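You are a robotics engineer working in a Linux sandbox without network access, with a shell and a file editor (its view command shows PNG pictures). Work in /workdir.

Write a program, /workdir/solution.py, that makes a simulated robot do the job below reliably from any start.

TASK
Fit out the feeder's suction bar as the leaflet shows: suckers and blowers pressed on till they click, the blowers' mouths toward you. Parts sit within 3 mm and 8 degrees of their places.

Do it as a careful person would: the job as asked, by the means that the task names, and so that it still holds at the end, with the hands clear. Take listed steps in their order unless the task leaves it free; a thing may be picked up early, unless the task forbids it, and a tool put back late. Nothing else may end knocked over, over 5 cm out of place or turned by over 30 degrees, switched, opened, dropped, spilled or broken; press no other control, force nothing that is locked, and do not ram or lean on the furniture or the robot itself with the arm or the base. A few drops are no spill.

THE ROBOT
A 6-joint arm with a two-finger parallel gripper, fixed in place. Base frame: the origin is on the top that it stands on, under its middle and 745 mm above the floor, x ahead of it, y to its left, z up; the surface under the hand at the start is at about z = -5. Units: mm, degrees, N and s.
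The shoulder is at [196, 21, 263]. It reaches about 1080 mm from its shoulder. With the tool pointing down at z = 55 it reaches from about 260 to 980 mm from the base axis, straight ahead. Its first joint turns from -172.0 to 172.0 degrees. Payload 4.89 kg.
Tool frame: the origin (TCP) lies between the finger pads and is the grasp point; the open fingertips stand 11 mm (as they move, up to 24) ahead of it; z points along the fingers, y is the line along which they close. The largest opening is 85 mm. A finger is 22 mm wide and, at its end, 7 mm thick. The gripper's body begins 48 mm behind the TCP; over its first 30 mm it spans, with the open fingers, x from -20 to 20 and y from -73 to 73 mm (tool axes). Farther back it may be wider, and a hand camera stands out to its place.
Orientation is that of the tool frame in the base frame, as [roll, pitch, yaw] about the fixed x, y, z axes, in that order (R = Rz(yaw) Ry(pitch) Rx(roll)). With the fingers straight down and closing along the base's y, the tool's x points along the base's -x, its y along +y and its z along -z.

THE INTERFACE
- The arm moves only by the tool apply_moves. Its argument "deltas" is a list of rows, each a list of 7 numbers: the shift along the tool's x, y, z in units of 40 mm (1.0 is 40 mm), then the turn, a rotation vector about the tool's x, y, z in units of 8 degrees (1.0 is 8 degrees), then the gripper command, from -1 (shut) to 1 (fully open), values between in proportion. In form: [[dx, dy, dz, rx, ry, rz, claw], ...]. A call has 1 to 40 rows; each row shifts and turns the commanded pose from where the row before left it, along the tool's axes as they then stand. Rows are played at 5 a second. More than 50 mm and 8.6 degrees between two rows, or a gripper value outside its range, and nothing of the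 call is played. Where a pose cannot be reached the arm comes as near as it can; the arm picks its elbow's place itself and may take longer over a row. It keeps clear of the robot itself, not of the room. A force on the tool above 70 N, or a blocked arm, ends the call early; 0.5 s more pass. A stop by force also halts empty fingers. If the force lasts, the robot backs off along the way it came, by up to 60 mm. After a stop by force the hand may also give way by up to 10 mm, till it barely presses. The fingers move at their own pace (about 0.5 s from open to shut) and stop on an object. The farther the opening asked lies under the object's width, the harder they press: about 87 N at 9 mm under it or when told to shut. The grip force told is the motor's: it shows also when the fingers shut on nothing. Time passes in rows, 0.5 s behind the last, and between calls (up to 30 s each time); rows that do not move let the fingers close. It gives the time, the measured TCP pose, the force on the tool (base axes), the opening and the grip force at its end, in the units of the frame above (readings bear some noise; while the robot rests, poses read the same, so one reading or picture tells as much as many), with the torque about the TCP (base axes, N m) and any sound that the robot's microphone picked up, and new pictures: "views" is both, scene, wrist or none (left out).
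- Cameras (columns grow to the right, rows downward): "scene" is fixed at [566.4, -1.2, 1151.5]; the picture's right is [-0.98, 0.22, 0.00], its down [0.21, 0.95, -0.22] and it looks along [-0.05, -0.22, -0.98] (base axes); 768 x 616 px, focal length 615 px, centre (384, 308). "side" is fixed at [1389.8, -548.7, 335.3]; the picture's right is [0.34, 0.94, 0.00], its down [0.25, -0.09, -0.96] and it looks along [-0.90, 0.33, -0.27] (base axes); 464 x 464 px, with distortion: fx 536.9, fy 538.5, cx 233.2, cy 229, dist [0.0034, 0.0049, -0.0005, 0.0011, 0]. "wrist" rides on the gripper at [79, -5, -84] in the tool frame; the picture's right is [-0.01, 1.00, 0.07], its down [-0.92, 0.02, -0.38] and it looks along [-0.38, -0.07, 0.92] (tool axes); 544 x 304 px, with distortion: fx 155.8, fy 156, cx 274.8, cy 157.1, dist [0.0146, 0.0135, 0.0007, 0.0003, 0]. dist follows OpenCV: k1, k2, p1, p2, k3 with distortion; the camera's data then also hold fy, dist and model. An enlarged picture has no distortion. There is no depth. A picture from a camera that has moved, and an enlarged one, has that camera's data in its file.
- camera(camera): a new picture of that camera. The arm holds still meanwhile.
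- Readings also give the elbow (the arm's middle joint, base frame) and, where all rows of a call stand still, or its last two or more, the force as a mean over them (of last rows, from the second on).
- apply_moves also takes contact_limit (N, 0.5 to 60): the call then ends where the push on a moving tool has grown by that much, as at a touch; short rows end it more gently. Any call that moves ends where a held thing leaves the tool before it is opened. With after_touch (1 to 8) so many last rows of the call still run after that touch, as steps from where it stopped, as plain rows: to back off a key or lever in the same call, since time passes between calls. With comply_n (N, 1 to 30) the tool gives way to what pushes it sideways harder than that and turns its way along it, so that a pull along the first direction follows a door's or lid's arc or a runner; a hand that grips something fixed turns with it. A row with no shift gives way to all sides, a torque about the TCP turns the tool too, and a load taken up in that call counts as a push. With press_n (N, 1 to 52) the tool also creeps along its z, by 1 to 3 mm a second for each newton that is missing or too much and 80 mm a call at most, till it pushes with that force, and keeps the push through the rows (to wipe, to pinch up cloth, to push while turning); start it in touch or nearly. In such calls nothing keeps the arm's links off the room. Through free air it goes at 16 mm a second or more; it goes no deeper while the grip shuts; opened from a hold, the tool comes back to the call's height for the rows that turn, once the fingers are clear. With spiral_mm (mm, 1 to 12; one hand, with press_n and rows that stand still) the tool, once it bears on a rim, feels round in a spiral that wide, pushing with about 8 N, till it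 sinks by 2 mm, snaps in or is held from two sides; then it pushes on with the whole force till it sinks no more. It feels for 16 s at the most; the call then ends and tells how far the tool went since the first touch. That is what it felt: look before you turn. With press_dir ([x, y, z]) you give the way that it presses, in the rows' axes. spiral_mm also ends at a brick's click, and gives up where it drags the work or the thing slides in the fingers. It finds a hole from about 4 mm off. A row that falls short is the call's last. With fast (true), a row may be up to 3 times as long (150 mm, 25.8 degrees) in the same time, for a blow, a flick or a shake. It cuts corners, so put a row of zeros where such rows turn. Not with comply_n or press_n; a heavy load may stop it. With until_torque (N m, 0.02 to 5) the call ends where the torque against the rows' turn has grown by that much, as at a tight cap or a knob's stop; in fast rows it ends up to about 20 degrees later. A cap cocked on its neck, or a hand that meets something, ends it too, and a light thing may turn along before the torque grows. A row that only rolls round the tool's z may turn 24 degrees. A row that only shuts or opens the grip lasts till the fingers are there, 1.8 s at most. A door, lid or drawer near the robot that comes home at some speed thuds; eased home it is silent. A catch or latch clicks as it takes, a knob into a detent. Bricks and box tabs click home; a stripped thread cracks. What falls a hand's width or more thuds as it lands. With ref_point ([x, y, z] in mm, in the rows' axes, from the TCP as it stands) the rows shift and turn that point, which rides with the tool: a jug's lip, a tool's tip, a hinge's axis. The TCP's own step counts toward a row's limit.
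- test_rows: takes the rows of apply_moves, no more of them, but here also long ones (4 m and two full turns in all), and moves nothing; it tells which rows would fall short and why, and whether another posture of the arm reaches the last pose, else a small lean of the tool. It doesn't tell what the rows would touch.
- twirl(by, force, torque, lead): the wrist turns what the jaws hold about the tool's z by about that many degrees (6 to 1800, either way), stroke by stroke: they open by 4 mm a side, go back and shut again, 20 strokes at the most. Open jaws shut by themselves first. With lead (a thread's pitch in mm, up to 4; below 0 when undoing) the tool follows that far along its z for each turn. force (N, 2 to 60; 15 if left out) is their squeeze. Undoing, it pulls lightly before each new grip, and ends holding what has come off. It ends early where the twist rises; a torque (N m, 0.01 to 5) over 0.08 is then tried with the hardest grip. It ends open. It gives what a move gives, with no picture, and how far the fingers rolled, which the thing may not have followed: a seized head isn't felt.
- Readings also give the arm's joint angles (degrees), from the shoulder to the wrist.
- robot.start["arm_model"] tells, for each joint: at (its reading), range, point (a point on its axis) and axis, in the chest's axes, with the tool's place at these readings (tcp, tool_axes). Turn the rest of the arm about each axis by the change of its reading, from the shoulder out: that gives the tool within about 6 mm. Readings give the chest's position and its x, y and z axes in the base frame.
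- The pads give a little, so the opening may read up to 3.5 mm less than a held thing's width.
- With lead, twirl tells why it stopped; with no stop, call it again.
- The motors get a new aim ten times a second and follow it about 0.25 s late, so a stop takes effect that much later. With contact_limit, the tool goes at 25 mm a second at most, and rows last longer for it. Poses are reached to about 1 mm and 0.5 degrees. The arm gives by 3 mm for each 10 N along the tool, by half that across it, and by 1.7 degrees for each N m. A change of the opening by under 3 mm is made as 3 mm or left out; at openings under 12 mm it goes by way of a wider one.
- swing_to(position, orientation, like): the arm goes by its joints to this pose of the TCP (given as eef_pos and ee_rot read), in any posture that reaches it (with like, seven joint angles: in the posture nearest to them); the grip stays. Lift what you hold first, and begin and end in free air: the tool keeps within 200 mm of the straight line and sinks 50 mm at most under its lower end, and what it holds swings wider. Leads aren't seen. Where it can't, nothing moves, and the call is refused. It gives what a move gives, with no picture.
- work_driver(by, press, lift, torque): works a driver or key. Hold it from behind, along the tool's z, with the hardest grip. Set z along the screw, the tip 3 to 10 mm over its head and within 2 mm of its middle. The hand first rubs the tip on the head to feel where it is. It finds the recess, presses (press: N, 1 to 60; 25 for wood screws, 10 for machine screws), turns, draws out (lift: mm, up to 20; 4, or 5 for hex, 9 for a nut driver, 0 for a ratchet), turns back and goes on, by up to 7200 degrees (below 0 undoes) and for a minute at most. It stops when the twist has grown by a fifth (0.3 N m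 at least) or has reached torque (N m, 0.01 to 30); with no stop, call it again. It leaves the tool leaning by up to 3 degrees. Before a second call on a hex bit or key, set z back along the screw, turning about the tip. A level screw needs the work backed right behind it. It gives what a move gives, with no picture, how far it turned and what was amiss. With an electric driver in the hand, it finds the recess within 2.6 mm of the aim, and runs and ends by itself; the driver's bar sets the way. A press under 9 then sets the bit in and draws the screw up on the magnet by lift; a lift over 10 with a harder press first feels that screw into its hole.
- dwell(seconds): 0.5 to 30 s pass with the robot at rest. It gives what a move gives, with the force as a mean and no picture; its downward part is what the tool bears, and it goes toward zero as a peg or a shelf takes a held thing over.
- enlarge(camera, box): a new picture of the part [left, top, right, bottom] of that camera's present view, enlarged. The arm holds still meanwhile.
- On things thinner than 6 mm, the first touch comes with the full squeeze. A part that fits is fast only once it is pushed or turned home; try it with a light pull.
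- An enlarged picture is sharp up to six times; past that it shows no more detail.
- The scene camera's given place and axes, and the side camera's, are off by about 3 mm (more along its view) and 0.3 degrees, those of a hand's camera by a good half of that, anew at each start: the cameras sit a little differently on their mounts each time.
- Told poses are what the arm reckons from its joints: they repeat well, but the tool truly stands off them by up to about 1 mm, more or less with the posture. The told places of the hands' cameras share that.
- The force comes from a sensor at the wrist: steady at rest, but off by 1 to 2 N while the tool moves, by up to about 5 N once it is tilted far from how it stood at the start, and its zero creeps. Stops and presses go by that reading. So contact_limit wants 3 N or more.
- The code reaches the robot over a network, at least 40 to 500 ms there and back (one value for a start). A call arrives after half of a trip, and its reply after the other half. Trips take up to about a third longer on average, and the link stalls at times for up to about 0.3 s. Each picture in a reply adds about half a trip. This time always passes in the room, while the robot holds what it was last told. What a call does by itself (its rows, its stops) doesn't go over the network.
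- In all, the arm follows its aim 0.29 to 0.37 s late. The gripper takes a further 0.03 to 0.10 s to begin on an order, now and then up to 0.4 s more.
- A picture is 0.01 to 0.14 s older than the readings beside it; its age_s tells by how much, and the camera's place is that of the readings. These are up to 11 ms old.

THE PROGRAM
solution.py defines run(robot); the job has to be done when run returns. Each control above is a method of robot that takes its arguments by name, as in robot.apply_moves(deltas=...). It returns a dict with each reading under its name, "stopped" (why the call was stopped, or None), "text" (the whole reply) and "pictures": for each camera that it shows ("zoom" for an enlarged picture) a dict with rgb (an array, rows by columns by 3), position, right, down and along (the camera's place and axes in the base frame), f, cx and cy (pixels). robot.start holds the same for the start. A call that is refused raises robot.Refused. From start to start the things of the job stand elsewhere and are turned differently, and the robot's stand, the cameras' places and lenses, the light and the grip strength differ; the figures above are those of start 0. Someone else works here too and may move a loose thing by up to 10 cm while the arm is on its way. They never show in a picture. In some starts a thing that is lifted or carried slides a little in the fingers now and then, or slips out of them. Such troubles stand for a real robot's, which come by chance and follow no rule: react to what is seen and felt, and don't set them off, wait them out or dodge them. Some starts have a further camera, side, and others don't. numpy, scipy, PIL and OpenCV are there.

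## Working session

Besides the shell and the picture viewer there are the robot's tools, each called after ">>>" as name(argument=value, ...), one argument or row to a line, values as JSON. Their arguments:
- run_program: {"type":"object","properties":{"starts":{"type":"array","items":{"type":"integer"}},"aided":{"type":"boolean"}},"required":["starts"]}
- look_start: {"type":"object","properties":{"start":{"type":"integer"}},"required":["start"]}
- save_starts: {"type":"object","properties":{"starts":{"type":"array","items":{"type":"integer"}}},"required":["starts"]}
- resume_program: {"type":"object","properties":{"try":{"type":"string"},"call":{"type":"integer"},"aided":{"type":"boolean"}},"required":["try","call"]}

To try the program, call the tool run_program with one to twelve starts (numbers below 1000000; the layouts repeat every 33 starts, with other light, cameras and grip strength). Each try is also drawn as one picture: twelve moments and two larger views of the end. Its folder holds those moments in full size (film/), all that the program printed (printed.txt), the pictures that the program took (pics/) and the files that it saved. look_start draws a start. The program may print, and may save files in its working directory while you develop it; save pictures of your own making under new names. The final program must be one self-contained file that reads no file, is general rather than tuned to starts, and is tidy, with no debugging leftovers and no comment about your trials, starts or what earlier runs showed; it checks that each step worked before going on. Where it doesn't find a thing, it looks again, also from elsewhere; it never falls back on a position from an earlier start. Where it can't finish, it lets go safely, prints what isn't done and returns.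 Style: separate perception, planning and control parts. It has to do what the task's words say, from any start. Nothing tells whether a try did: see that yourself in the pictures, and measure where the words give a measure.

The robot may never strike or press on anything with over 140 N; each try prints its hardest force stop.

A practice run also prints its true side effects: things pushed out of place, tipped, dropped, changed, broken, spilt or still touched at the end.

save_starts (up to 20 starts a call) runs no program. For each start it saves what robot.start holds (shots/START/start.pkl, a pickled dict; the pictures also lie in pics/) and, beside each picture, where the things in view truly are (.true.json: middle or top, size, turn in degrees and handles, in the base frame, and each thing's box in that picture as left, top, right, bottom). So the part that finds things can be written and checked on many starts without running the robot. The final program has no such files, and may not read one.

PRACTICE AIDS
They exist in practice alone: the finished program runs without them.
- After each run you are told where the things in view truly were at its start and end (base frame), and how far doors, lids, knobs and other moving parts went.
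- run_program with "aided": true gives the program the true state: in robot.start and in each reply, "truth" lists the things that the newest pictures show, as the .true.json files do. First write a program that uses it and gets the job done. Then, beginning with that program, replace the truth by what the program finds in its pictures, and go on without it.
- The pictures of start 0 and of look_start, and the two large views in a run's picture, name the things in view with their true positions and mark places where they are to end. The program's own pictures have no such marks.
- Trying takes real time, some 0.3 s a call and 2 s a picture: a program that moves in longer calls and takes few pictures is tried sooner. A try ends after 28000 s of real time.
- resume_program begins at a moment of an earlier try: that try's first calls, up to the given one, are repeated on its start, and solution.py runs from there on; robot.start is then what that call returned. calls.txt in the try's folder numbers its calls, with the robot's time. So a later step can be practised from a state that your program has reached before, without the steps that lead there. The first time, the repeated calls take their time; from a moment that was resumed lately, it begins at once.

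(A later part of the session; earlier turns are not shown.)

```bash
cd /workdir && cat src/20_view.py src/26_parts.py
```

```text
# ======================================================================================
# Perception
# ======================================================================================


class View:
    """One picture with its camera; offset corrects the camera's place, in its own axes."""

    def __init__(self, picture, offset=(0.0, 0.0, 0.0), blockers=()):
        self.rgb = np.asarray(picture["rgb"])
        self.size = np.array(self.rgb.shape[1::-1])
        self.axes = np.column_stack([picture["right"], picture["down"], picture["along"]])
        self.eye = np.asarray(picture["position"], float) + self.axes @ offset
        self.focal = np.array([picture["f"], picture.get("fy", picture["f"])], float)
        self.centre = np.array([picture["cx"], picture["cy"]]) - 0.5
        self.dist = picture.get("dist")
        self.blockers = list(blockers)
        self._blurred = {}

    def project(self, points):
        local = (np.asarray(points, float) - self.eye) @ self.axes
        flat = np.clip(local[..., :2] / np.maximum(local[..., 2:], 1e-3), -50, 50)
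        if self.dist is not None:
            k1, k2, p1, p2, k3 = self.dist
            x, y = flat[..., 0], flat[..., 1]
            r2 = np.minimum(x * x + y * y, 1.3 * np.sum((self.size / 2 / self.focal) ** 2))
            gain = 1 + r2 * (k1 + r2 * (k2 + r2 * k3))
            flat = np.stack([x * gain + 2 * p1 * x * y + p2 * (r2 + 2 * x * x),
                             y * gain + 2 * p2 * x * y + p1 * (r2 + 2 * y * y)], -1)
        return flat * self.focal + self.centre

    def on_level(self, pixels, z):
        """Where the rays through these pixels meet the level plane at height z."""
        flat = (np.asarray(pixels, float) - self.centre) / self.focal
        if self.dist is not None:
            flat = cv2.undistortPoints(flat.reshape(-1, 1, 2), np.eye(3),
                                       np.asarray(self.dist, float)).reshape(flat.shape)
        rays = flat @ self.axes[:, :2].T + self.axes[:, 2]
        return self.eye + rays * (z - self.eye[2]) / np.minimum(rays[..., 2:], -1e-3)

    def pixels_per_mm(self, point):
        return self.focal[0] / max((point - self.eye) @ self.axes[:, 2], 1.0)

    def shows(self, points, others=()):
        """Whether points lie in the picture, hidden neither by the robot nor by some other things."""
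        pixels = self.project(points)
        shown = np.all((pixels > 2) & (pixels < self.size - 3), -1)
        for thing in (*self.blockers, *others):
            shown &= ~thing.hides(self.eye, points)
        return shown

    def trace(self, pose, contour):
        """Pixels and unit normals of a contour that stands at a pose."""
        pixels = self.project(apply(pose, contour[:, :3]))
        along = unit(self.project(apply(pose, contour[:, :3] + 0.1 * contour[:, 3:])) - pixels)
        return pixels, np.c_[-along[:, 1], along[:, 0]]

    @cached_property
    def tone(self):
        """Logarithmic colours, in which an edge's contrast does not depend on the light."""
        return cv2.GaussianBlur(np.log(self.rgb.astype(np.float32) + 40), (0, 0), 0.8)

    @cached_property
    def bench_colour(self):
        """The colour of the bench, where that fills most of the picture."""
        return np.percentile(self.rgb[::4, ::4], 60, axis=(0, 1))

    @cached_property
    def gradients(self):
        gx, gy = (cv2.Scharr(self.tone, cv2.CV_32F, *order, scale=1 / 32) for order in ((1, 0), (0, 1)))
        return (gx * gx).sum(2), (gx * gy).sum(2), (gy * gy).sum(2)

    @cached_property
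    def grain(self):
        """Typical gradient where there is no edge."""
        xx, _, yy = self.gradients
        return max(float(np.sqrt(np.median(xx + yy))), 0.003)

    @cached_property
    def edge_field(self):
        """Edge direction as cosine and sine of twice its angle, fading to zero on plain ground."""
        xx, xy, yy = self.gradients
        return np.dstack([xx - yy, 2 * xy]) / (xx + yy + (4 * self.grain) ** 2)[..., None]

    def blurred_edges(self, pixels):
        pixels = max(round(pixels, 1), 0.5)
        if pixels not in self._blurred:
            self._blurred[pixels] = cv2.GaussianBlur(self.edge_field, (0, 0), pixels)
        return self._blurred[pixels]


def sample(image, pixels):
    """Bilinear values of an image at an array of pixels."""
    flat = np.asarray(pixels, np.float32).reshape(-1, 2)
    rows = np.pad(flat, ((0, -len(flat) % 1024), (0, 0))).reshape(-1, 1024, 2)
    values = cv2.remap(image, rows, None, cv2.INTER_LINEAR, borderMode=cv2.BORDER_REPLICATE)
    return values.reshape(-1, *image.shape[2:])[:len(flat)].reshape(pixels.shape[:-1] + image.shape[2:])


def best_shift(view, pose, contour, shifts, blur):
    """The shift of a pose that lays its contour best on edges of the same direction, and its score."""
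    _, normals = view.trace(pose, contour)
    wanted = np.c_[normals[:, 0] ** 2 - normals[:, 1] ** 2, 2 * normals[:, 0] * normals[:, 1]]
    field = view.blurred_edges(blur * view.pixels_per_mm(pose[:3, 3]))
    pixels = view.project(apply(pose, contour[:, :3]) + shifts[:, None])
    scores = (sample(field, pixels) * wanted).sum(2).mean(1)
    return shifts[scores.argmax()], scores.max()


def lattice(*axes):
    """All sums of steps along some directions, each given as (direction, reach, step)."""
    runs = [np.arange(-(reach // step), reach // step + 1)[:, None] * step * direction
            for direction, reach, step in axes]
    return np.array([sum(steps) for steps in itertools.product(*runs)])


def find_edges(view, pixels, normals, reach):
    """Distance along each normal to the likeliest edge, and a weight for that edge's clearness."""
    count = int(np.ceil(reach)) + 2
    offsets = np.arange(-count, count + 1)
    tones = sample(view.tone, pixels[:, None] + offsets[:, None] * normals[:, None])
    slope = np.linalg.norm(tones[:, 2:] - tones[:, :-2], axis=2) / 2
    before, middle, after = slope[:, :-2], slope[:, 1:-1], slope[:, 2:]
    clear = middle ** 2 / (middle ** 2 + (4 * view.grain) ** 2)
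    merit = clear * np.sqrt(middle) * np.exp(-(offsets[2:-2] / reach) ** 2)
    merit *= (middle >= before) & (middle > after)
    pick = np.arange(len(pixels)), merit.argmax(1)
    bend = np.maximum(2 * middle[pick] - before[pick] - after[pick], 1e-9)
    found = offsets[2:-2][pick[1]] + np.clip((after[pick] - before[pick]) / (2 * bend), -0.5, 0.5)
    return found, clear[pick] * (merit[pick] > 0)


def robust_step(misses, weights, parameters, spreads, usual_miss):
    """One Gauss-Newton step that plays down large misses and draws the parameters toward zero."""
    now, pull = misses(parameters), 0.3
    slopes = np.column_stack([(misses(parameters + 0.01 * step) - now) / 0.01 for step in np.diag(spreads)])
    change = np.zeros(len(spreads))
    for _ in range(8):
        trusted = slopes.T * weights ** 2 / (1 + ((now + slopes @ change) / usual_miss) ** 2)
        change = -np.linalg.solve(trusted @ slopes + pull * np.eye(len(spreads)),
                                  trusted @ now + pull * parameters / spreads)
    return parameters + change * spreads


def fit_contours(views, contour_in, pose_in, spreads, reaches):
    """Fit parameters so that contours lie on the edges in some views.

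    pose_in(parameters, view) places the model, contour_in(pose, view) gives what is visible of it.
    The parameters start at zero and are expected within their spreads. Edges are sought within
    each of the reaches in turn. Returns the parameters and the share of contour found on an edge.
    """
    spreads = np.asarray(spreads, float)
    parameters, support = np.zeros(len(spreads)), 0.0
    for reach in reaches:
        matches = []
        for view in views:
            pose = pose_in(parameters, view)
            contour = contour_in(pose, view)
            if len(contour) >= 12:
                density = view.pixels_per_mm(apply(pose, contour[:, :3].mean(0)))
                pixels, normals = view.trace(pose, contour)
                found, weights = find_edges(view, pixels, normals, max(reach * density, 2.0))
                matches.append((view, contour[:, :3], pixels + found[:, None] * normals,
                                normals / density, weights))
        if not matches:
            return parameters, 0.0

        def misses(values):
            return np.concatenate([((view.project(apply(pose_in(values, view), points)) - goals) * across).sum(1)
                                   for view, points, goals, across, _ in matches])

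        weights = np.concatenate([match[-1] for match in matches])
        parameters = robust_step(misses, weights, parameters, spreads, max(reach / 4, 0.3 / density))
        support = np.mean(weights * (np.abs(misses(parameters)) < max(0.35, 0.8 / density)))
    return parameters, support


def ramp(values, low, high):
    return np.clip((values - low) / (high - low), 0, 1)


def colour_evidence(view, bench_colour):
    """For each part colour, how much each pixel looks like it, judged against the bench's colour."""
    rgb = cv2.GaussianBlur(view.rgb.astype(np.float32), (0, 0), 0.6)
    red, green, blue = np.moveaxis(np.log((rgb + 8) / np.float32(bench_colour + 8)), 2, 0)
    evidence = {"red": ramp(red - green, 0.6, 1.0), "blue": ramp(blue - red, 0.4, 0.8)}
    evidence["brass"] = (ramp(green - blue, 0.1, 0.45) * ramp(red - blue, 0.35, 0.7)
                         * (1 - cv2.dilate(evidence["red"], disc(3))))
    neutral = 1 - cv2.dilate(np.max(list(evidence.values()), 0), disc(2))
    xx, _, yy = view.gradients
    evidence["black"] = neutral * ramp(-(red + green + blue) / 3, 0.35, 0.65)
    evidence["steel"] = neutral * ramp(np.sqrt(xx + yy), 0.03, 0.15)
    return evidence


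class Overview:
    """A whole picture laid flat on the bench, in which spots of the parts' colours are sought."""
    CELL, REACH = 2.0, 760.0

    def __init__(self, view, bar):
        self.view, self.bar = view, bar
        run = np.arange(-self.REACH, self.REACH, self.CELL)
        self.spots = np.dstack([*np.meshgrid(run, run), np.zeros((len(run), len(run)))])
        self.spots += (*bar.centre[:2], bar.bench_level + 14)
        self.pixels = view.project(self.spots)
        weight = np.float32(bare_bench(view, bar))
        local_colour = ((cv2.blur(view.rgb * weight[..., None], (61, 61)) + 0.01 * view.bench_colour)
                        / (cv2.blur(weight, (61, 61))[..., None] + 0.01))
        self.evidence = colour_evidence(view, local_colour)
        in_picture = np.all((self.pixels > 0) & (self.pixels < view.size - 1), -1)
        self.on_bench = in_picture & (cv2.blur(sample(weight, self.pixels), (45, 45)) > 0.1)

    def sightings(self, kind, known, most=4):
        """Places that may hold a part of this kind besides the known ones, the likeliest first."""
        shapes = [box.corners(2) for box in self.bar.boxes] + [part.points for part in known]
        unexplained = 1 - cv2.dilate(np.uint8(silhouette(self.view, shapes)), disc(2))
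        evidence = sample(np.float32(self.evidence[kind.colour] * unexplained), self.pixels)
        radius = np.hypot(*np.mgrid[-25:26, -25:26]) * self.CELL
        middle, ring = radius < kind.spread, (radius > 1.4 * kind.spread + 8) & (radius < 1.4 * kind.spread + 18)
        response = cv2.filter2D(evidence, -1, middle / middle.sum() - 1.5 * ring / ring.sum()) * self.on_bench
        peaks = (response > 0.1) & (response == cv2.dilate(response, np.ones((21, 21))))
        spots = self.spots[peaks][np.argsort(-response[peaks])]
        return spots[self.view.shows(spots)][:most] if len(spots) else spots


def likeliest_leads(leads, most=8):
    """The distinct ones of some (kind, spot), those that came up most often first."""
    groups = []
    for kind, spot in leads:
        same = [group for group in groups if group[0][0] is kind and np.linalg.norm(group[0][1] - spot) < 20]
        if same:
            same[0].append((kind, spot))
        else:
            groups.append([(kind, spot)])
    return [group[0] for group in sorted(groups, key=len, reverse=True)[:most]]


def shown_contour(part, view, others):
    contour = part.contour_from(view.eye)
    return contour[view.shows(apply(part.frame, contour[:, :3]), others)]


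def has_colour(view, part, others):
    """Whether the picture's colours fit a part. Metal mirrors its surroundings, so less is asked of it."""
    points = apply(part.frame, shown_contour(part, view, others)[:, :3])
    if len(points) < 12:
        return False
    pixels = view.project(points + 0.2 * (part.middle - points))
    shares = {colour: sample(image, pixels).mean()
              for colour, image in colour_evidence(view, view.bench_colour).items()}
    foreign = max(shares[colour] for colour in ("red", "blue", "brass") if colour != part.kind.colour)
    return foreign < 0.3 and shares[part.kind.colour] >= {"steel": 0, "brass": 0.03}.get(part.kind.colour, 0.2)


def fit_part(view, part, others, slides, turns, distort=np.eye(4)):
    """Fit a part to a view. It may slide and turn about its middle by some vectors, whose lengths
    tell how much is likely. Returns the part and the share of its contour that lies on edges."""
    freedom = np.array([[*way, 0, 0, 0] for way in slides] + [[0, 0, 0, *axis] for axis in turns], float)
    unscale = np.diag([1 / part.scale] * 3 + [1])

    def moved(values):
        step = values @ freedom
        return part.turned(step[3:]).moved(step[:3])

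    def contour_in(frame, _):
        return shown_contour(part.at(np.linalg.solve(distort, frame) @ unscale), view, others)

    values, support = fit_contours([view], contour_in, lambda values, _: distort @ moved(values).frame,
                                   np.ones(len(freedom)), (2.5, 1.5, 1.0, 0.6))
    part = moved(values)
    share_shown = len(shown_contour(part, view, others)) / len(part.contour_from(view.eye))
    return part, support * min(share_shown / 0.6, 1)


def best_guesses(view, guesses, others, shifts, count, distort=np.eye(4)):
    """The guesses at a part that agree best with a view, each moved by the best of some shifts."""
    trials = []
    for guess in guesses:
        contour = shown_contour(guess, view, others)
        if len(contour) >= 30:
            offset, score = best_shift(view, distort @ guess.frame, contour, shifts, 0.9)
            trials.append((score, guess.moved(offset)))
    return [guess for _, guess in sorted(trials, key=lambda trial: -trial[0])[:count]]


def best_fit(view, fits, others, least_support):
    """The part from the best of some fits if both its edges and its colour are there, else None."""
    part, support = max(fits, key=lambda fit: fit[1], default=(None, 0.0))
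    note_fit(view, part, support, others)  #DEV
    return part if support > least_support and has_colour(view, part, others) else None


def find_resting(view, kind, spot, bar, others):
    """The part of this kind that rests on the bench near a spot, in whichever way it lies."""
    foot, guesses = np.array([*spot[:2], bar.bench_level]), []
    for rest in resting_poses(kind):
        is_round = abs(rest[2, 2]) > 0.99 and not kind.has_mouth
        for yaw in range(0, 360, 360 if is_round else 12):
            guess = Part.resting(kind, rest, foot, yaw, bar.scale)
            guesses.append(guess.moved((foot - guess.middle) * (1, 1, 0)))
    others = [other for other in others + bar.boxes if other.distance(spot) < 70]
    guesses = best_guesses(view, guesses, [], lattice((X, 14, 1.5), (Y, 14, 1.5)), 4)
    return best_fit(view, [fit_part(view, guess, others, (3 * X, 3 * Y), (10 * Z,)) for guess in guesses], others, 0.33)


def find_held(view, expected, hand, opening):
    """The part between the pads. It is where it is expected, unless it shows to have slid down or tipped."""
    closing = hand[:3, 1]
    aside = unit(np.cross(expected.middle - view.eye, closing))
    squash = min((opening + 0.5) / expected.width, 1.0) if expected.kind.soft else 1.0
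    distort = hand @ np.diag([1, squash, 1, 1]) @ inverse(hand)
    spin = (6 * expected.axis,) * expected.kind.has_mouth
    kept = fit_part(view, expected, [], (0.4 * aside, closing), spin, distort)
    guesses = [expected.turned(closing * angle) for angle in range(-40, 41, 8)]
    guesses = best_guesses(view, guesses, [], lattice((Z, 12, 1)), 3, distort)
    slid = max((fit_part(view, guess, [], (5 * Z, closing), (10 * closing, *spin), distort)
                for guess in [kept[0]] + guesses), key=lambda fit: fit[1])
    for _n, _f in (('kept', kept), ('slid', slid)): log('      held', _n, (_f[0].middle - expected.middle) @ hand[:3, :3], 'ang %.1f sup %.2f' % (angle_between(_f[0].axis, expected.axis), _f[1]), 'squash %.2f' % squash)  #DEV
    stayed = abs((kept[0].middle - expected.middle) @ aside) < 1.0 and kept[1] > 0.75 * slid[1]
    return best_fit(view, [kept] if stayed else [kept, slid], [], 0.22)


def find_seated(view, kind, seat, bar, others):
    """The part of this kind that is on a seat, home or not."""
    home = Part(kind, bar.home(kind, seat), bar.scale)
    guesses = [home.turned(Z * angle) for angle in range(0, 360, 8 if kind.has_mouth else 360)]
    guesses = best_guesses(view, guesses, [], np.arange(0, kind.travel)[:, None] * Z, 2)
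    turns = (X, Y) + (10 * Z,) * kind.has_mouth
    return best_fit(view, [fit_part(view, guess, others, (0.3 * X, 0.3 * Y, 4 * Z), turns) for guess in guesses],
                    others, 0.3)
```

```bash
cd /workdir && cat src/40_arm.py src/42_scout.py src/44_job.py
```

```text
# ======================================================================================
# Control
# ======================================================================================

TRAVEL_OPENING = 30.0
SQUEEZE = 6.0            # the fingers are asked to shut this far under a part's width
LIGHT_TOUCH, FIRM_TOUCH, HARDEST_PRESS = 5.0, 10.0, 58.0
SIDEWAYS_STIFFNESS = 6.0
HEIGHT_TOLERANCE, MOUTH_TOLERANCE = 1.6, 3.0


class Setback(Exception):
    """A step did not work out."""


class Arm:
    """Moves the hand and keeps the latest readings."""
    SHIFT_UNIT, TURN_UNIT, MOST_ROWS = 40.0, 8.0, 40

    def __init__(self, robot):
        self.robot = robot
        self.asked_opening = FULL_OPENING
        self.load = None
        self.clicks = 0
        self._read(robot.start)
        picture = robot.start["pictures"]["wrist"]
        camera = shift(picture["position"])
        camera[:3, :3] = View(picture).axes
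        self.world = World(Kinematics(robot.start), Hand(inverse(self.pose) @ camera))

    def _read(self, reply):
        self.pose = shift(reply["eef_pos"])
        self.pose[:3, :3] = Rotation.from_euler("xyz", reply["ee_rot"], degrees=True).as_matrix()
        self.position = self.pose[:3, 3]
        self.joints = np.array(reply["joint angles"], float)[Kinematics.MOVING]
        self.force = np.array(reply.get("mean force", reply["wrist_force"]), float)
        self.opening, self.grip_force, self.stopped = reply["opening"], reply["gripper_force"], reply["stopped"]
        sounds = [line for line in reply["text"].splitlines() if line.startswith("heard")]
        self.clicks += any(word in line for line in sounds for word in ("snap", "click"))
        NOW[0] = reply['t']  #DEV
        if sounds or (self.stopped and 'as much as' not in self.stopped): log('   !!', sounds, (self.stopped or '')[:90])  #DEV

    def follow(self, poses, rest=0, **options):
        """Go through these poses, then rest for some rows. Returns whether nothing stopped the arm."""
        rows = [np.r_[apply(inverse(a), b[:3, 3]) / self.SHIFT_UNIT, rotation_between(a, b) / self.TURN_UNIT]
                for a, b in zip([self.pose] + poses, poses)] + [np.zeros(6)] * rest
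        rows = np.c_[rows, np.full(len(rows), 2 * self.asked_opening / FULL_OPENING - 1)].tolist()
        for first in range(0, len(rows), self.MOST_ROWS):
            try:
                self._read(self.robot.apply_moves(deltas=rows[first:first + self.MOST_ROWS], **options))
            except self.robot.Refused as refusal:
                raise Setback(f"a move was refused: {refusal}") from refusal
            if self.stopped:
                return False
        return True

    def line(self, goal, step=20.0, **options):
        return self.follow(line_of_poses(self.pose, goal, step), **options)

    def nudge(self, way, step=20.0, **options):
        return self.line(shift(way) @ self.pose, step, **options)

    def withdraw(self):
        self.line(self.pose @ shift(-Z * HOVER), 12)

    def distance_to(self, pose):
        return np.linalg.norm(pose[:3, 3] - self.position)

    def settle(self, goal):
        """Take out what the joints' friction leaves between the hand and a nearby goal."""
        for _ in range(3):
            if self.distance_to(goal) < 0.3 or not self.line(goal, contact_limit=LIGHT_TOUCH):
                return

    def travel(self, goal, opening=None):
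        """Go to a pose by a way that is clear, an empty hand taking on some opening meanwhile."""
        if opening is not None:
            self.asked_opening = float(opening)
        held, span = (self.load.part, self.load.width) if self.load else (None, self.asked_opening)
        poses = route(self.world, self.pose, self.joints, goal, span, held)
        if poses is None:
            raise Setback("there is no clear way for the arm")
        if not self.follow(poses):
            raise Setback(self.stopped)
        if self.distance_to(goal) > 5:
            raise Setback("the arm fell short of its goal")

    def rest(self):
        """Stand still for a moment; returns the mean force."""
        self.follow([], rest=3)
        return self.force

    def set_opening(self, opening):
        self.asked_opening = float(np.clip(opening, 0, FULL_OPENING))
        self.follow([], rest=3)

    def feels(self, load):
        """Whether the fingers press on something that can be this load. Rubber gives way to them."""
        return self.grip_force > 1.5 and (load.part.kind.soft or abs(self.opening - load.width) < 4)


class Cameras:
    """Takes pictures and applies the corrections found for the cameras' places."""

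    def __init__(self, robot, arm):
        self.robot, self.arm, self.world = robot, arm, arm.world
        self.offsets = {"scene": np.zeros(3), "wrist": np.zeros(3)}

    def _view(self, camera, picture):
        blockers = Hand.blockers(self.arm.pose, self.arm.opening)
        if camera == "scene":
            blockers += self.world.kinematics.links(self.arm.joints)
            blockers.append(Capsule(apply(self.arm.pose, -Z * 120), apply(self.arm.pose, self.world.hand.eye), 50))
        return View(picture, self.offsets[camera], blockers)

    def _geometry(self, camera):
        """The camera as it stands now, without a new picture."""
        picture = dict(self.robot.start["pictures"][camera])
        if camera == "wrist":
            pose = self.arm.pose @ self.world.hand.camera_pose
            picture.update(zip(("right", "down", "along", "position"), pose[:3].T))
        return self._view(camera, picture)

    def look(self, camera):
        return self._view(camera, self.robot.camera(camera=camera)["pictures"][camera])

    def zoom(self, camera, point, radius):
        """An enlarged view that takes in a radius around a point, as far as the camera sees it."""
        view = self._geometry(camera)
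        half = view.size * np.clip(radius * view.pixels_per_mm(point) / view.size.min(), 0.5 / 7, 0.5)
        middle = np.clip(view.project(point) + 0.5, half, view.size - half)
        reply = self.robot.enlarge(camera=camera, box=np.r_[middle - half, middle + half].tolist())
        TRUTH[:] = reply.get('truth') or []  #DEV
        return self._view(camera, reply["pictures"]["zoom"])


class Scout:
    """Takes the cameras to where they see, and enters what they find in the world."""

    def __init__(self, arm, cameras):
        self.arm, self.cameras, self.world = arm, cameras, arm.world
        self.false_leads = []    # places where a closer look showed no part

    def survey(self):
        """Find the bar, the parts and whatever else stands on the bench."""
        arm, world = self.arm, self.world
        arm.asked_opening = TRAVEL_OPENING
        arm.nudge(Z * max(LOOKOUT_LEVEL - arm.position[2], 0), 30)
        world.bar = self._find_bar()
        views = {"scene": [], "wrist": []}
        for _ in self._tour([None] + lookouts(world, world.bar.pose, TRAVEL_OPENING)):
            for camera, taken in views.items():
                taken.append(self.cameras.look(camera))
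        self._draw_map(views)
        self._measure_bar()
        self._align_scene_camera(views["scene"])
        self.take_stock(LEAFLET_ORDER)
        self._draw_map(views)

    def _tour(self, poses):
        """Go to each of some poses that can be reached; None stands for the present one."""
        for pose in poses:
            try:
                if pose is not None:
                    self.arm.travel(pose, TRAVEL_OPENING)
            except Setback:
                log('   tour: skipped a pose', pose[:3, 3], self.arm.position)  #DEV
                continue
            yield pose

    def _draw_map(self, views):
        world = self.world
        world.height_map = HeightMap(views["scene"] + views["wrist"], world.bar, world.loose, world.kinematics.root)

    def _find_bar(self):
        scene = self.cameras.look("scene")
        middle = scene.on_level(scene.centre, ROUGH_BENCH_LEVEL)
        for _ in self._tour([None] + lookouts(self.world, shift(middle) @ turn(Z * azimuth(middle)), TRAVEL_OPENING)):
            for camera in ("scene", "wrist"):
                rough = spot_bar(self.cameras.look(camera), middle)
                bar, support = outline_bar(self.cameras.zoom(camera, rough.centre, 200), rough)
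                log('bar', camera, bar.centre, 'scale %.3f support %.2f' % (bar.scale, support))  #DEV
                if support > 0.5:
                    return bar
        raise Setback("the suction bar was not found")

    def _measure_bar(self):
        """Look at the bar from both sides and feel its height. That also calibrates the wrist camera."""
        world, bar = self.world, self.world.bar
        poses = [viewpoint(world, apply(bar.pose, (x, 0, 115)), azimuth(bar.pose[:3, 0]) + yaw, TRAVEL_OPENING)
                 for x, yaw in ((-80, 90), (80, 90), (80, -90), (-80, -90))]
        views = [self.cameras.zoom("wrist", bar.centre, 105) for _ in self._tour(p for p in poses if p is not None)]
        if len(views) < 2:
            raise Setback("the wrist camera cannot get near the bar")
        centre = np.median([outline_bar(view, bar)[0].centre for view in views], 0)
        world.bar, _, support = measure_bar(views, bar.moved(centre - bar.centre), level_is_known=False)
        log('bar seen', len(views), world.bar.centre, 'scale %.3f support %.2f' % (world.bar.scale, support))  #DEV
        if support < 0.4:
            raise Setback("the suction bar does not look as expected")
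        bar = world.bar.moved(Z * (self._feel_bar_level() - world.bar.centre[2]))
        bar, offset, _ = measure_bar(views, bar, level_is_known=True)
        self.cameras.offsets["wrist"] += offset
        world.bar = face_bar(views, bar)
        log('bar felt', bar.centre, 'yaw %.1f scale %.3f support %.2f' % (azimuth(world.bar.pose[:3, 0]), bar.scale, _), offset)  #DEV

    def _feel_bar_level(self):
        arm = self.arm
        stroke = plan_press(self.world, self.world.bar.centre + Z * 12, 0, arm.pose)
        if stroke is None:
            raise Setback("the bar is out of reach")
        arm.travel(shift(Z * 35) @ stroke.poses[0], 0)
        touched = (arm.line(stroke.poses[0], 5, contact_limit=LIGHT_TOUCH)
                   and not arm.nudge(Z * -25, 1.5, contact_limit=LIGHT_TOUCH))
        level = fingertip_edge(arm.pose)[2]
        arm.nudge(Z * 60)
        if not touched:
            raise Setback("the bar was not felt where it was seen")
        return level

    def _align_scene_camera(self, views):
        """Shift the scene camera so that it sees the bar where the wrist camera does."""
        bar = self.world.bar
        seen, support = max((outline_bar(view, bar) for view in views), key=lambda fit: fit[1])
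        log('scene offset', bar.centre - seen.centre, 'support %.2f' % support)  #DEV
        if support > 0.4:
            self.cameras.offsets["scene"] += (bar.centre - seen.centre) @ views[0].axes
            for view in views:
                view.eye += bar.centre - seen.centre

    def take_stock(self, kinds):
        """Look for the missing parts of some kinds: from several places high up, then from close by."""
        world, leads = self.world, []
        kinds = sorted(kinds, key=lambda kind: kind.colour == "steel")     # the least telling colour last
        for _ in self._tour(lookouts(world, world.bar.pose, TRAVEL_OPENING)):
            for camera in ("scene", "wrist"):
                overview = Overview(self.cameras.look(camera), world.bar)
                for kind in kinds:
                    for spot in overview.sightings(kind, world.parts()) if world.missing(kind) else ():
                        leads.append((kind, spot))
                        self._follow_lead(camera, kind, spot)
                if not any(world.missing(kind) for kind in kinds):
                    return
        for kind, spot in likeliest_leads([lead for lead in leads if world.missing(lead[0])]):
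            if world.missing(kind) and gap(world.parts(), np.r_[spot, 8][None]) > 0:
                for _ in self._tour(close_viewpoints(world, spot, TRAVEL_OPENING)):
                    self._follow_lead("wrist", kind, spot, close=True)

    def _follow_lead(self, camera, kind, spot, close=False):
        world = self.world
        refuted = sum(other is kind and np.linalg.norm((place - spot)[:2]) < 20 for other, place in self.false_leads)
        if world.missing(kind) and (close or refuted < 2):
            part = find_resting(self.cameras.zoom(camera, spot, 48), kind, spot, world.bar, world.parts())
            log('   lead', camera, kind.colour, spot[:2].round(), part and part.middle, err(part))  #DEV
            if part and gap(world.parts(), np.r_[part.middle, 2][None]) > 0:
                world.loose.append(part)

    def look_again(self, part):
        """A loose part as the wrist camera shows it now. Its close neighbours are brought up to date too."""
        world = self.world
        view = self.cameras.zoom("wrist", part.middle, 48)
        for old in [other for other in world.loose if other is not part and other.distance(part.middle) < 45] + [part]:
            new = find_resting(view, old.kind, old.middle, world.bar, world.parts(old))
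            if new:
                world.loose[world.loose.index(old)] = new
        if new is None:
            world.loose.remove(part)
            self.false_leads.append((part.kind, part.middle))
            raise Setback(f"the {part.kind.name} is not where it was seen")
        log('   hover', new.middle, 'moved', new.middle - part.middle, err(new))  #DEV
        return new

    def look_at_load(self, seat=None):
        """Measure how the load sits in the hand. Returns how far a seat appears from its known place."""
        arm, world = self.arm, self.world
        expected = arm.load.part.at(arm.pose @ arm.load.part.pose)
        view = self.cameras.zoom("wrist", expected.middle - Z * (20 if seat else 0), 55)
        part = find_held(view, expected, arm.pose, arm.opening)
        log('   load', err(part))  #DEV
        if part is None:
            raise Setback(f"the {expected.kind.name} does not show in the hand")
        arm.load = Load(part.at(inverse(arm.pose) @ part.pose), arm.load.width)
        return bar_offset(view, world.bar, seat, world.parts() + [part]) if seat else np.zeros(3)

    def inspect(self, kind, seat):
        """The part of some kind on a seat, or None. It is sought from here, then from above the seat."""
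        world = self.world
        world.seated.pop((kind, seat), None)
        middle = Part(kind, world.bar.home(kind, seat), world.bar.scale).middle
        for _ in self._tour(itertools.chain([None], close_viewpoints(world, middle, TRAVEL_OPENING))):
            part = find_seated(self.cameras.zoom("wrist", middle, 40), kind, seat, world.bar, world.parts())
            if part:
                world.seated[kind, seat] = part
                return part
        return None


class Fitter:
    """Does the handling, one checked step at a time."""
    MOST_STEPS = 30          # for the two parts of one kind

    def __init__(self, arm, scout):
        self.arm, self.scout, self.world = arm, scout, arm.world
        self.pressed = set()     # (kind, seat) of the parts that clicked or bore the hardest press
        self.misses = 0          # of the seat, with the present load

    def fit(self, kind):
        """Fit both parts of a kind. Each round does what the state of the work calls for."""
        for _ in range(self.MOST_STEPS):
            try:
                unfinished = [seat for seat in kind.seats if self.fault(kind, seat)]
                begun = [seat for seat in unfinished if (kind, seat) in self.world.seated]
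                if self.arm.load:
                    self._deliver(kind)
                elif begun:
                    self._finish(kind, begun[0])
                elif unfinished:
                    self._fetch(kind)
                else:
                    return
            except Setback as setback:
                print(f"{kind.name}: {setback}")
        raise Setback(f"gave up on the {kind.name}s")

    def fault(self, kind, seat):
        """What is still to be done for a part, or None."""
        part = self.world.seated.get((kind, seat))
        if part is None:
            return "put on"
        height, angle = self.world.bar.misfit(part, seat)
        if abs(angle) > MOUTH_TOLERANCE:
            return "turned"
        if (kind.clicks or height > HEIGHT_TOLERANCE) and (kind, seat) not in self.pressed:
            return "pressed home"
        return None

    def _fetch(self, kind):
        """Take up a part of this kind, or a neighbour that is in its way."""
        arm, world = self.arm, self.world
        if not any(part.kind is kind for part in world.loose):
            self.scout.take_stock([kind])
        grasp = None
        for _ in range(5):
            grasp = grasp or choose_grasp(world, kind, arm.pose)
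            if grasp is None:
                raise Setback("none is in sight and within reach")
            log('fetch', grasp.part.kind.colour, grasp.part.middle, 'tilt %.0f' % grasp.part.tilt, desc(grasp.pose, world.bar), 'w %.0f' % grasp.width)  #DEV
            arm.travel(grasp.hover, grasp.opening)
            planned, grasp = grasp, grasp.moved_to(self.scout.look_again(grasp.part))
            if grasp is None or grasp_cost(world, grasp) == np.inf:
                grasp = None
            elif is_near(planned.pose, grasp.pose, 8):
                return self._grasp(grasp)
        raise Setback("no grasp stayed valid")

    def _grasp(self, grasp):
        arm, world = self.arm, self.world
        lift = plan_lift(world, grasp)[1]
        arm.line(grasp.pose @ shift(-Z * (HOVER - 15)))
        if arm.line(grasp.pose, 4, contact_limit=LIGHT_TOUCH):
            arm.settle(grasp.pose)
        elif arm.distance_to(grasp.pose) < 3:
            log('   touched early by', arm.position - grasp.pose[:3, 3])  #DEV
            arm.nudge(Z)
        else:
            log('   touched early by', arm.position - grasp.pose[:3, 3])  #DEV
            arm.line(grasp.hover)
            raise Setback("the fingers met something on the way in")
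        astray = apply(inverse(arm.pose), grasp.pose[:3, 3]) * (1, 0, 1)
        load = Load(grasp.load.part.moved(astray), grasp.width)
        arm.set_opening(grasp.width - SQUEEZE)
        log('   grip %.1f of %.1f, %.0f N' % (arm.opening, grasp.width, arm.grip_force), arm.force)  #DEV
        if not arm.feels(load):
            arm.set_opening(grasp.opening)
            arm.withdraw()
            raise Setback("the fingers did not get hold of it")
        arm.load, self.misses = load, 0
        world.loose.remove(grasp.part)
        arm.follow(lift)

    def _deliver(self, kind):
        """Bring the load on a seat if it is due and can go there, or else set it down in the open."""
        arm, world = self.arm, self.world
        if not arm.feels(arm.load):
            return self._note_loss()
        due = arm.load.part.kind is kind and self.misses < 3
        self.misses += 1
        placement = (due and plan_seating(world, arm.load, arm.pose)[1]) or plan_set_down(world, arm.load, arm.pose)[1]
        if placement is None:
            raise Setback("there is no place for what the hand holds")
        log('deliver', placement.seat.x if placement.seat else 'BENCH', desc(placement.pose, world.bar), 'descent %.1f' % placement.descent)  #DEV
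        arm.travel(shift(Z * placement.descent) @ placement.pose)
        if placement.seat:
            self._put_on(placement)
        else:
            self._set_down(placement)

    def _note_loss(self):
        """The load is gone. It may have fallen on its seat; otherwise it will be sought on the bench."""
        arm, kind = self.arm, self.arm.load.part.kind
        arm.load = None
        print(f"a {kind.name} slipped out of the fingers")
        for seat in self.world.free_seats(kind):
            if np.linalg.norm((self.world.bar.home(kind, seat)[:3, 3] - fingertip_edge(arm.pose))[:2]) < 30:
                self.scout.inspect(kind, seat)
        self.scout.take_stock([kind])

    def _aim(self, placement):
        """The hand's goal for a placement, corrected by how the load and the seat appear together."""
        arm, world = self.arm, self.world
        target = placement.pose @ arm.load.part.pose
        for _ in range(3):
            offset = self.scout.look_at_load(placement.seat)
            previous, placement = placement, replace(placement, pose=target @ inverse(arm.load.part.pose))
            log('   aim: bar', offset @ world.bar.pose[:3, :3], 'hand', apply(inverse(previous.pose), placement.pose[:3, 3]), rotation_between(previous.pose, placement.pose))  #DEV
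            if is_near(previous.pose, placement.pose, 2.5):
                return shift(offset) @ placement.pose
            if placement_cost(world, arm.load, placement) == np.inf:
                break
            arm.line(shift(Z * placement.descent) @ placement.pose)
        raise Setback("it has shifted in the fingers")

    def _put_on(self, placement):
        arm, seat, kind = self.arm, placement.seat, self.arm.load.part.kind
        goal, clicks = self._aim(placement), arm.clicks
        meeting = shift(Z * (placement.descent - STAND_OFF)) @ goal

        def is_engaged():
            log('   depth %.1f' % (meeting[2, 3] - arm.position[2]), 'side', (arm.position - goal[:3, 3])[:2], 'F', arm.force, 'grip %.1f %.0f' % (arm.opening, arm.grip_force))  #DEV
            return meeting[2, 3] - arm.position[2] > LEAST_ENGAGEMENT - 1.5

        if arm.line(shift(Z * 3) @ meeting, 5, contact_limit=LIGHT_TOUCH):
            arm.settle(shift(Z * 3) @ meeting)
        if arm.feels(arm.load):
            arm.line(goal, 2, contact_limit=FIRM_TOUCH)
        if arm.feels(arm.load) and not is_engaged() and arm.distance_to(meeting) < 4:
            log('   spiral')  #DEV
            arm.follow([], rest=3, press_n=FIRM_TOUCH, press_dir=(-arm.pose[2, :3]).tolist(), spiral_mm=3)
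        if not is_engaged():
            arm.line(shift(Z * STAND_OFF) @ meeting, 8)
            raise Setback("it did not go on its seat")
        self._let_go(placement.opening)
        if arm.clicks > clicks:
            self.pressed.add((kind, seat))
        self._check(kind, seat)

    def _set_down(self, placement):
        arm = self.arm
        arm.line(placement.pose, 4, contact_limit=LIGHT_TOUCH)
        part = arm.load.part.at(arm.pose @ arm.load.part.pose)
        self._let_go(placement.opening)
        self.world.loose.append(part)
        self.scout.look_again(part)

    def _let_go(self, opening):
        self.arm.set_opening(opening)
        self.arm.load = None
        self.arm.withdraw()

    def _check(self, kind, seat):
        if self.scout.inspect(kind, seat) is None:
            self.pressed.discard((kind, seat))
            raise Setback("it does not show on its seat")
        log('   seated: height %.1f angle %.1f' % self.world.bar.misfit(self.world.seated[kind, seat], seat), err(self.world.seated[kind, seat]))  #DEV

    def _finish(self, kind, seat):
        part = self.world.seated[kind, seat]
        if self.fault(kind, seat) == "turned":
            self._twist(part, self.world.bar.misfit(part, seat)[1])
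        elif self._press(part, seat):
            self.pressed.add((kind, seat))
        self._check(kind, seat)

    def _come_in(self, stroke, short):
        """Bring the hand to just short of a stroke's first pose."""
        if stroke is None:
            raise Setback("there is no room for the hand at its seat")
        self.arm.travel(stroke.poses[0] @ shift(-Z * HOVER), stroke.opening)
        goal = shift(Z * short) @ stroke.poses[0]
        if not self.arm.line(goal, 5, contact_limit=LIGHT_TOUCH):
            self.arm.withdraw()
            raise Setback("the fingers met something over its seat")
        self.arm.settle(goal)

    def _twist(self, part, angle):
        arm = self.arm
        stroke = plan_twist(self.world, part, angle, arm.pose)
        log('twist %.0f' % angle, stroke and desc(stroke.poses[0], self.world.bar))  #DEV
        self._come_in(stroke, 0)
        arm.set_opening(part.width - SQUEEZE)
        arm.follow(stroke.poses[1:], contact_limit=2 * FIRM_TOUCH)
        log('   twisted, grip %.1f' % arm.opening, arm.force, arm.stopped)  #DEV
        self._let_go(stroke.opening)

    def _press(self, part, seat):
        """Press a part down with the fingertips, harder step by step and without any push sideways.

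        Returns whether it clicked, or bore the whole force and is as low as it should be.
        """
        arm, kind = self.arm, part.kind
        opening = 0 if kind.has_mouth else max(part.width - 11, 2 * kind.seats[0].radius + 3)
        stroke = plan_press(self.world, part.top, opening, arm.pose, part)
        log('press', stroke and desc(stroke.poses[0], self.world.bar))  #DEV
        self._come_in(stroke, 5)
        above, zero, clicks = arm.pose, arm.rest(), arm.clicks
        hardest, push, sunk = HARDEST_PRESS if kind.clicks else 2 * FIRM_TOUCH, np.zeros(3), np.zeros(3)
        arm.nudge(-Z * (kind.travel + 7), 2, contact_limit=LIGHT_TOUCH)
        _z = arm.position[2]  #DEV
        for _ in range(25):
            step = np.r_[push[:2] / SIDEWAYS_STIFFNESS, -1.8]
            if arm.clicks > clicks or push[2] > hardest or not arm.nudge(step, rest=2):
                break
            push, sunk = arm.force - zero, sunk + step
        log('   pressed', push, 'touch at %.1f, end %.1f' % (_z - above[2, 3] + 5, arm.position[2] - above[2, 3] + 5), 'side', (arm.position - above[:3, 3])[:2])  #DEV
        height, _ = self.world.bar.misfit(part.moved(fingertip_edge(arm.pose) - part.top), seat)
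        log('   felt height %.1f' % height)  #DEV
        arm.nudge(-sunk, 5)
        arm.line(above @ shift(-Z * (HOVER - 5)), 12)
        return arm.clicks > clicks or (push[2] > hardest and height < HEIGHT_TOLERANCE)

    def leave(self):
        """Put down whatever is still held, and take the hand away from the work."""
        arm, world = self.arm, self.world
        if arm.load:
            placement = plan_set_down(world, arm.load, arm.pose)[1]
            with suppress(Setback):
                if placement:
                    arm.travel(shift(Z * placement.descent) @ placement.pose)
            arm.nudge(Z * (world.bar.bench_level - arm.position[2]), 4, contact_limit=LIGHT_TOUCH)
            self._let_go(arm.load.width + 8)
        clear = viewpoint(world, arm.position * (1, 1, 0) + Z * max(arm.position[2], 250),
                          azimuth(arm.pose[:3, 1]) + 90, arm.asked_opening)
        if clear is not None:
            arm.travel(clear)


def run(robot):
    arm = Arm(robot)
    scout = Scout(arm, Cameras(robot, arm))
    fitter = Fitter(arm, scout)
    try:
        scout.survey()
        for kind in LEAFLET_ORDER:
            fitter.fit(kind)
    except Setback as setback:
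        print(f"stopping: {setback}")
    with suppress(Setback):
        fitter.leave()
    undone = [f"a {kind.name} is not {fitter.fault(kind, seat)}"
              for kind in LEAFLET_ORDER for seat in kind.seats if fitter.fault(kind, seat)]
    print("not done: " + "; ".join(undone) if undone else "the suction bar is fitted out")
```

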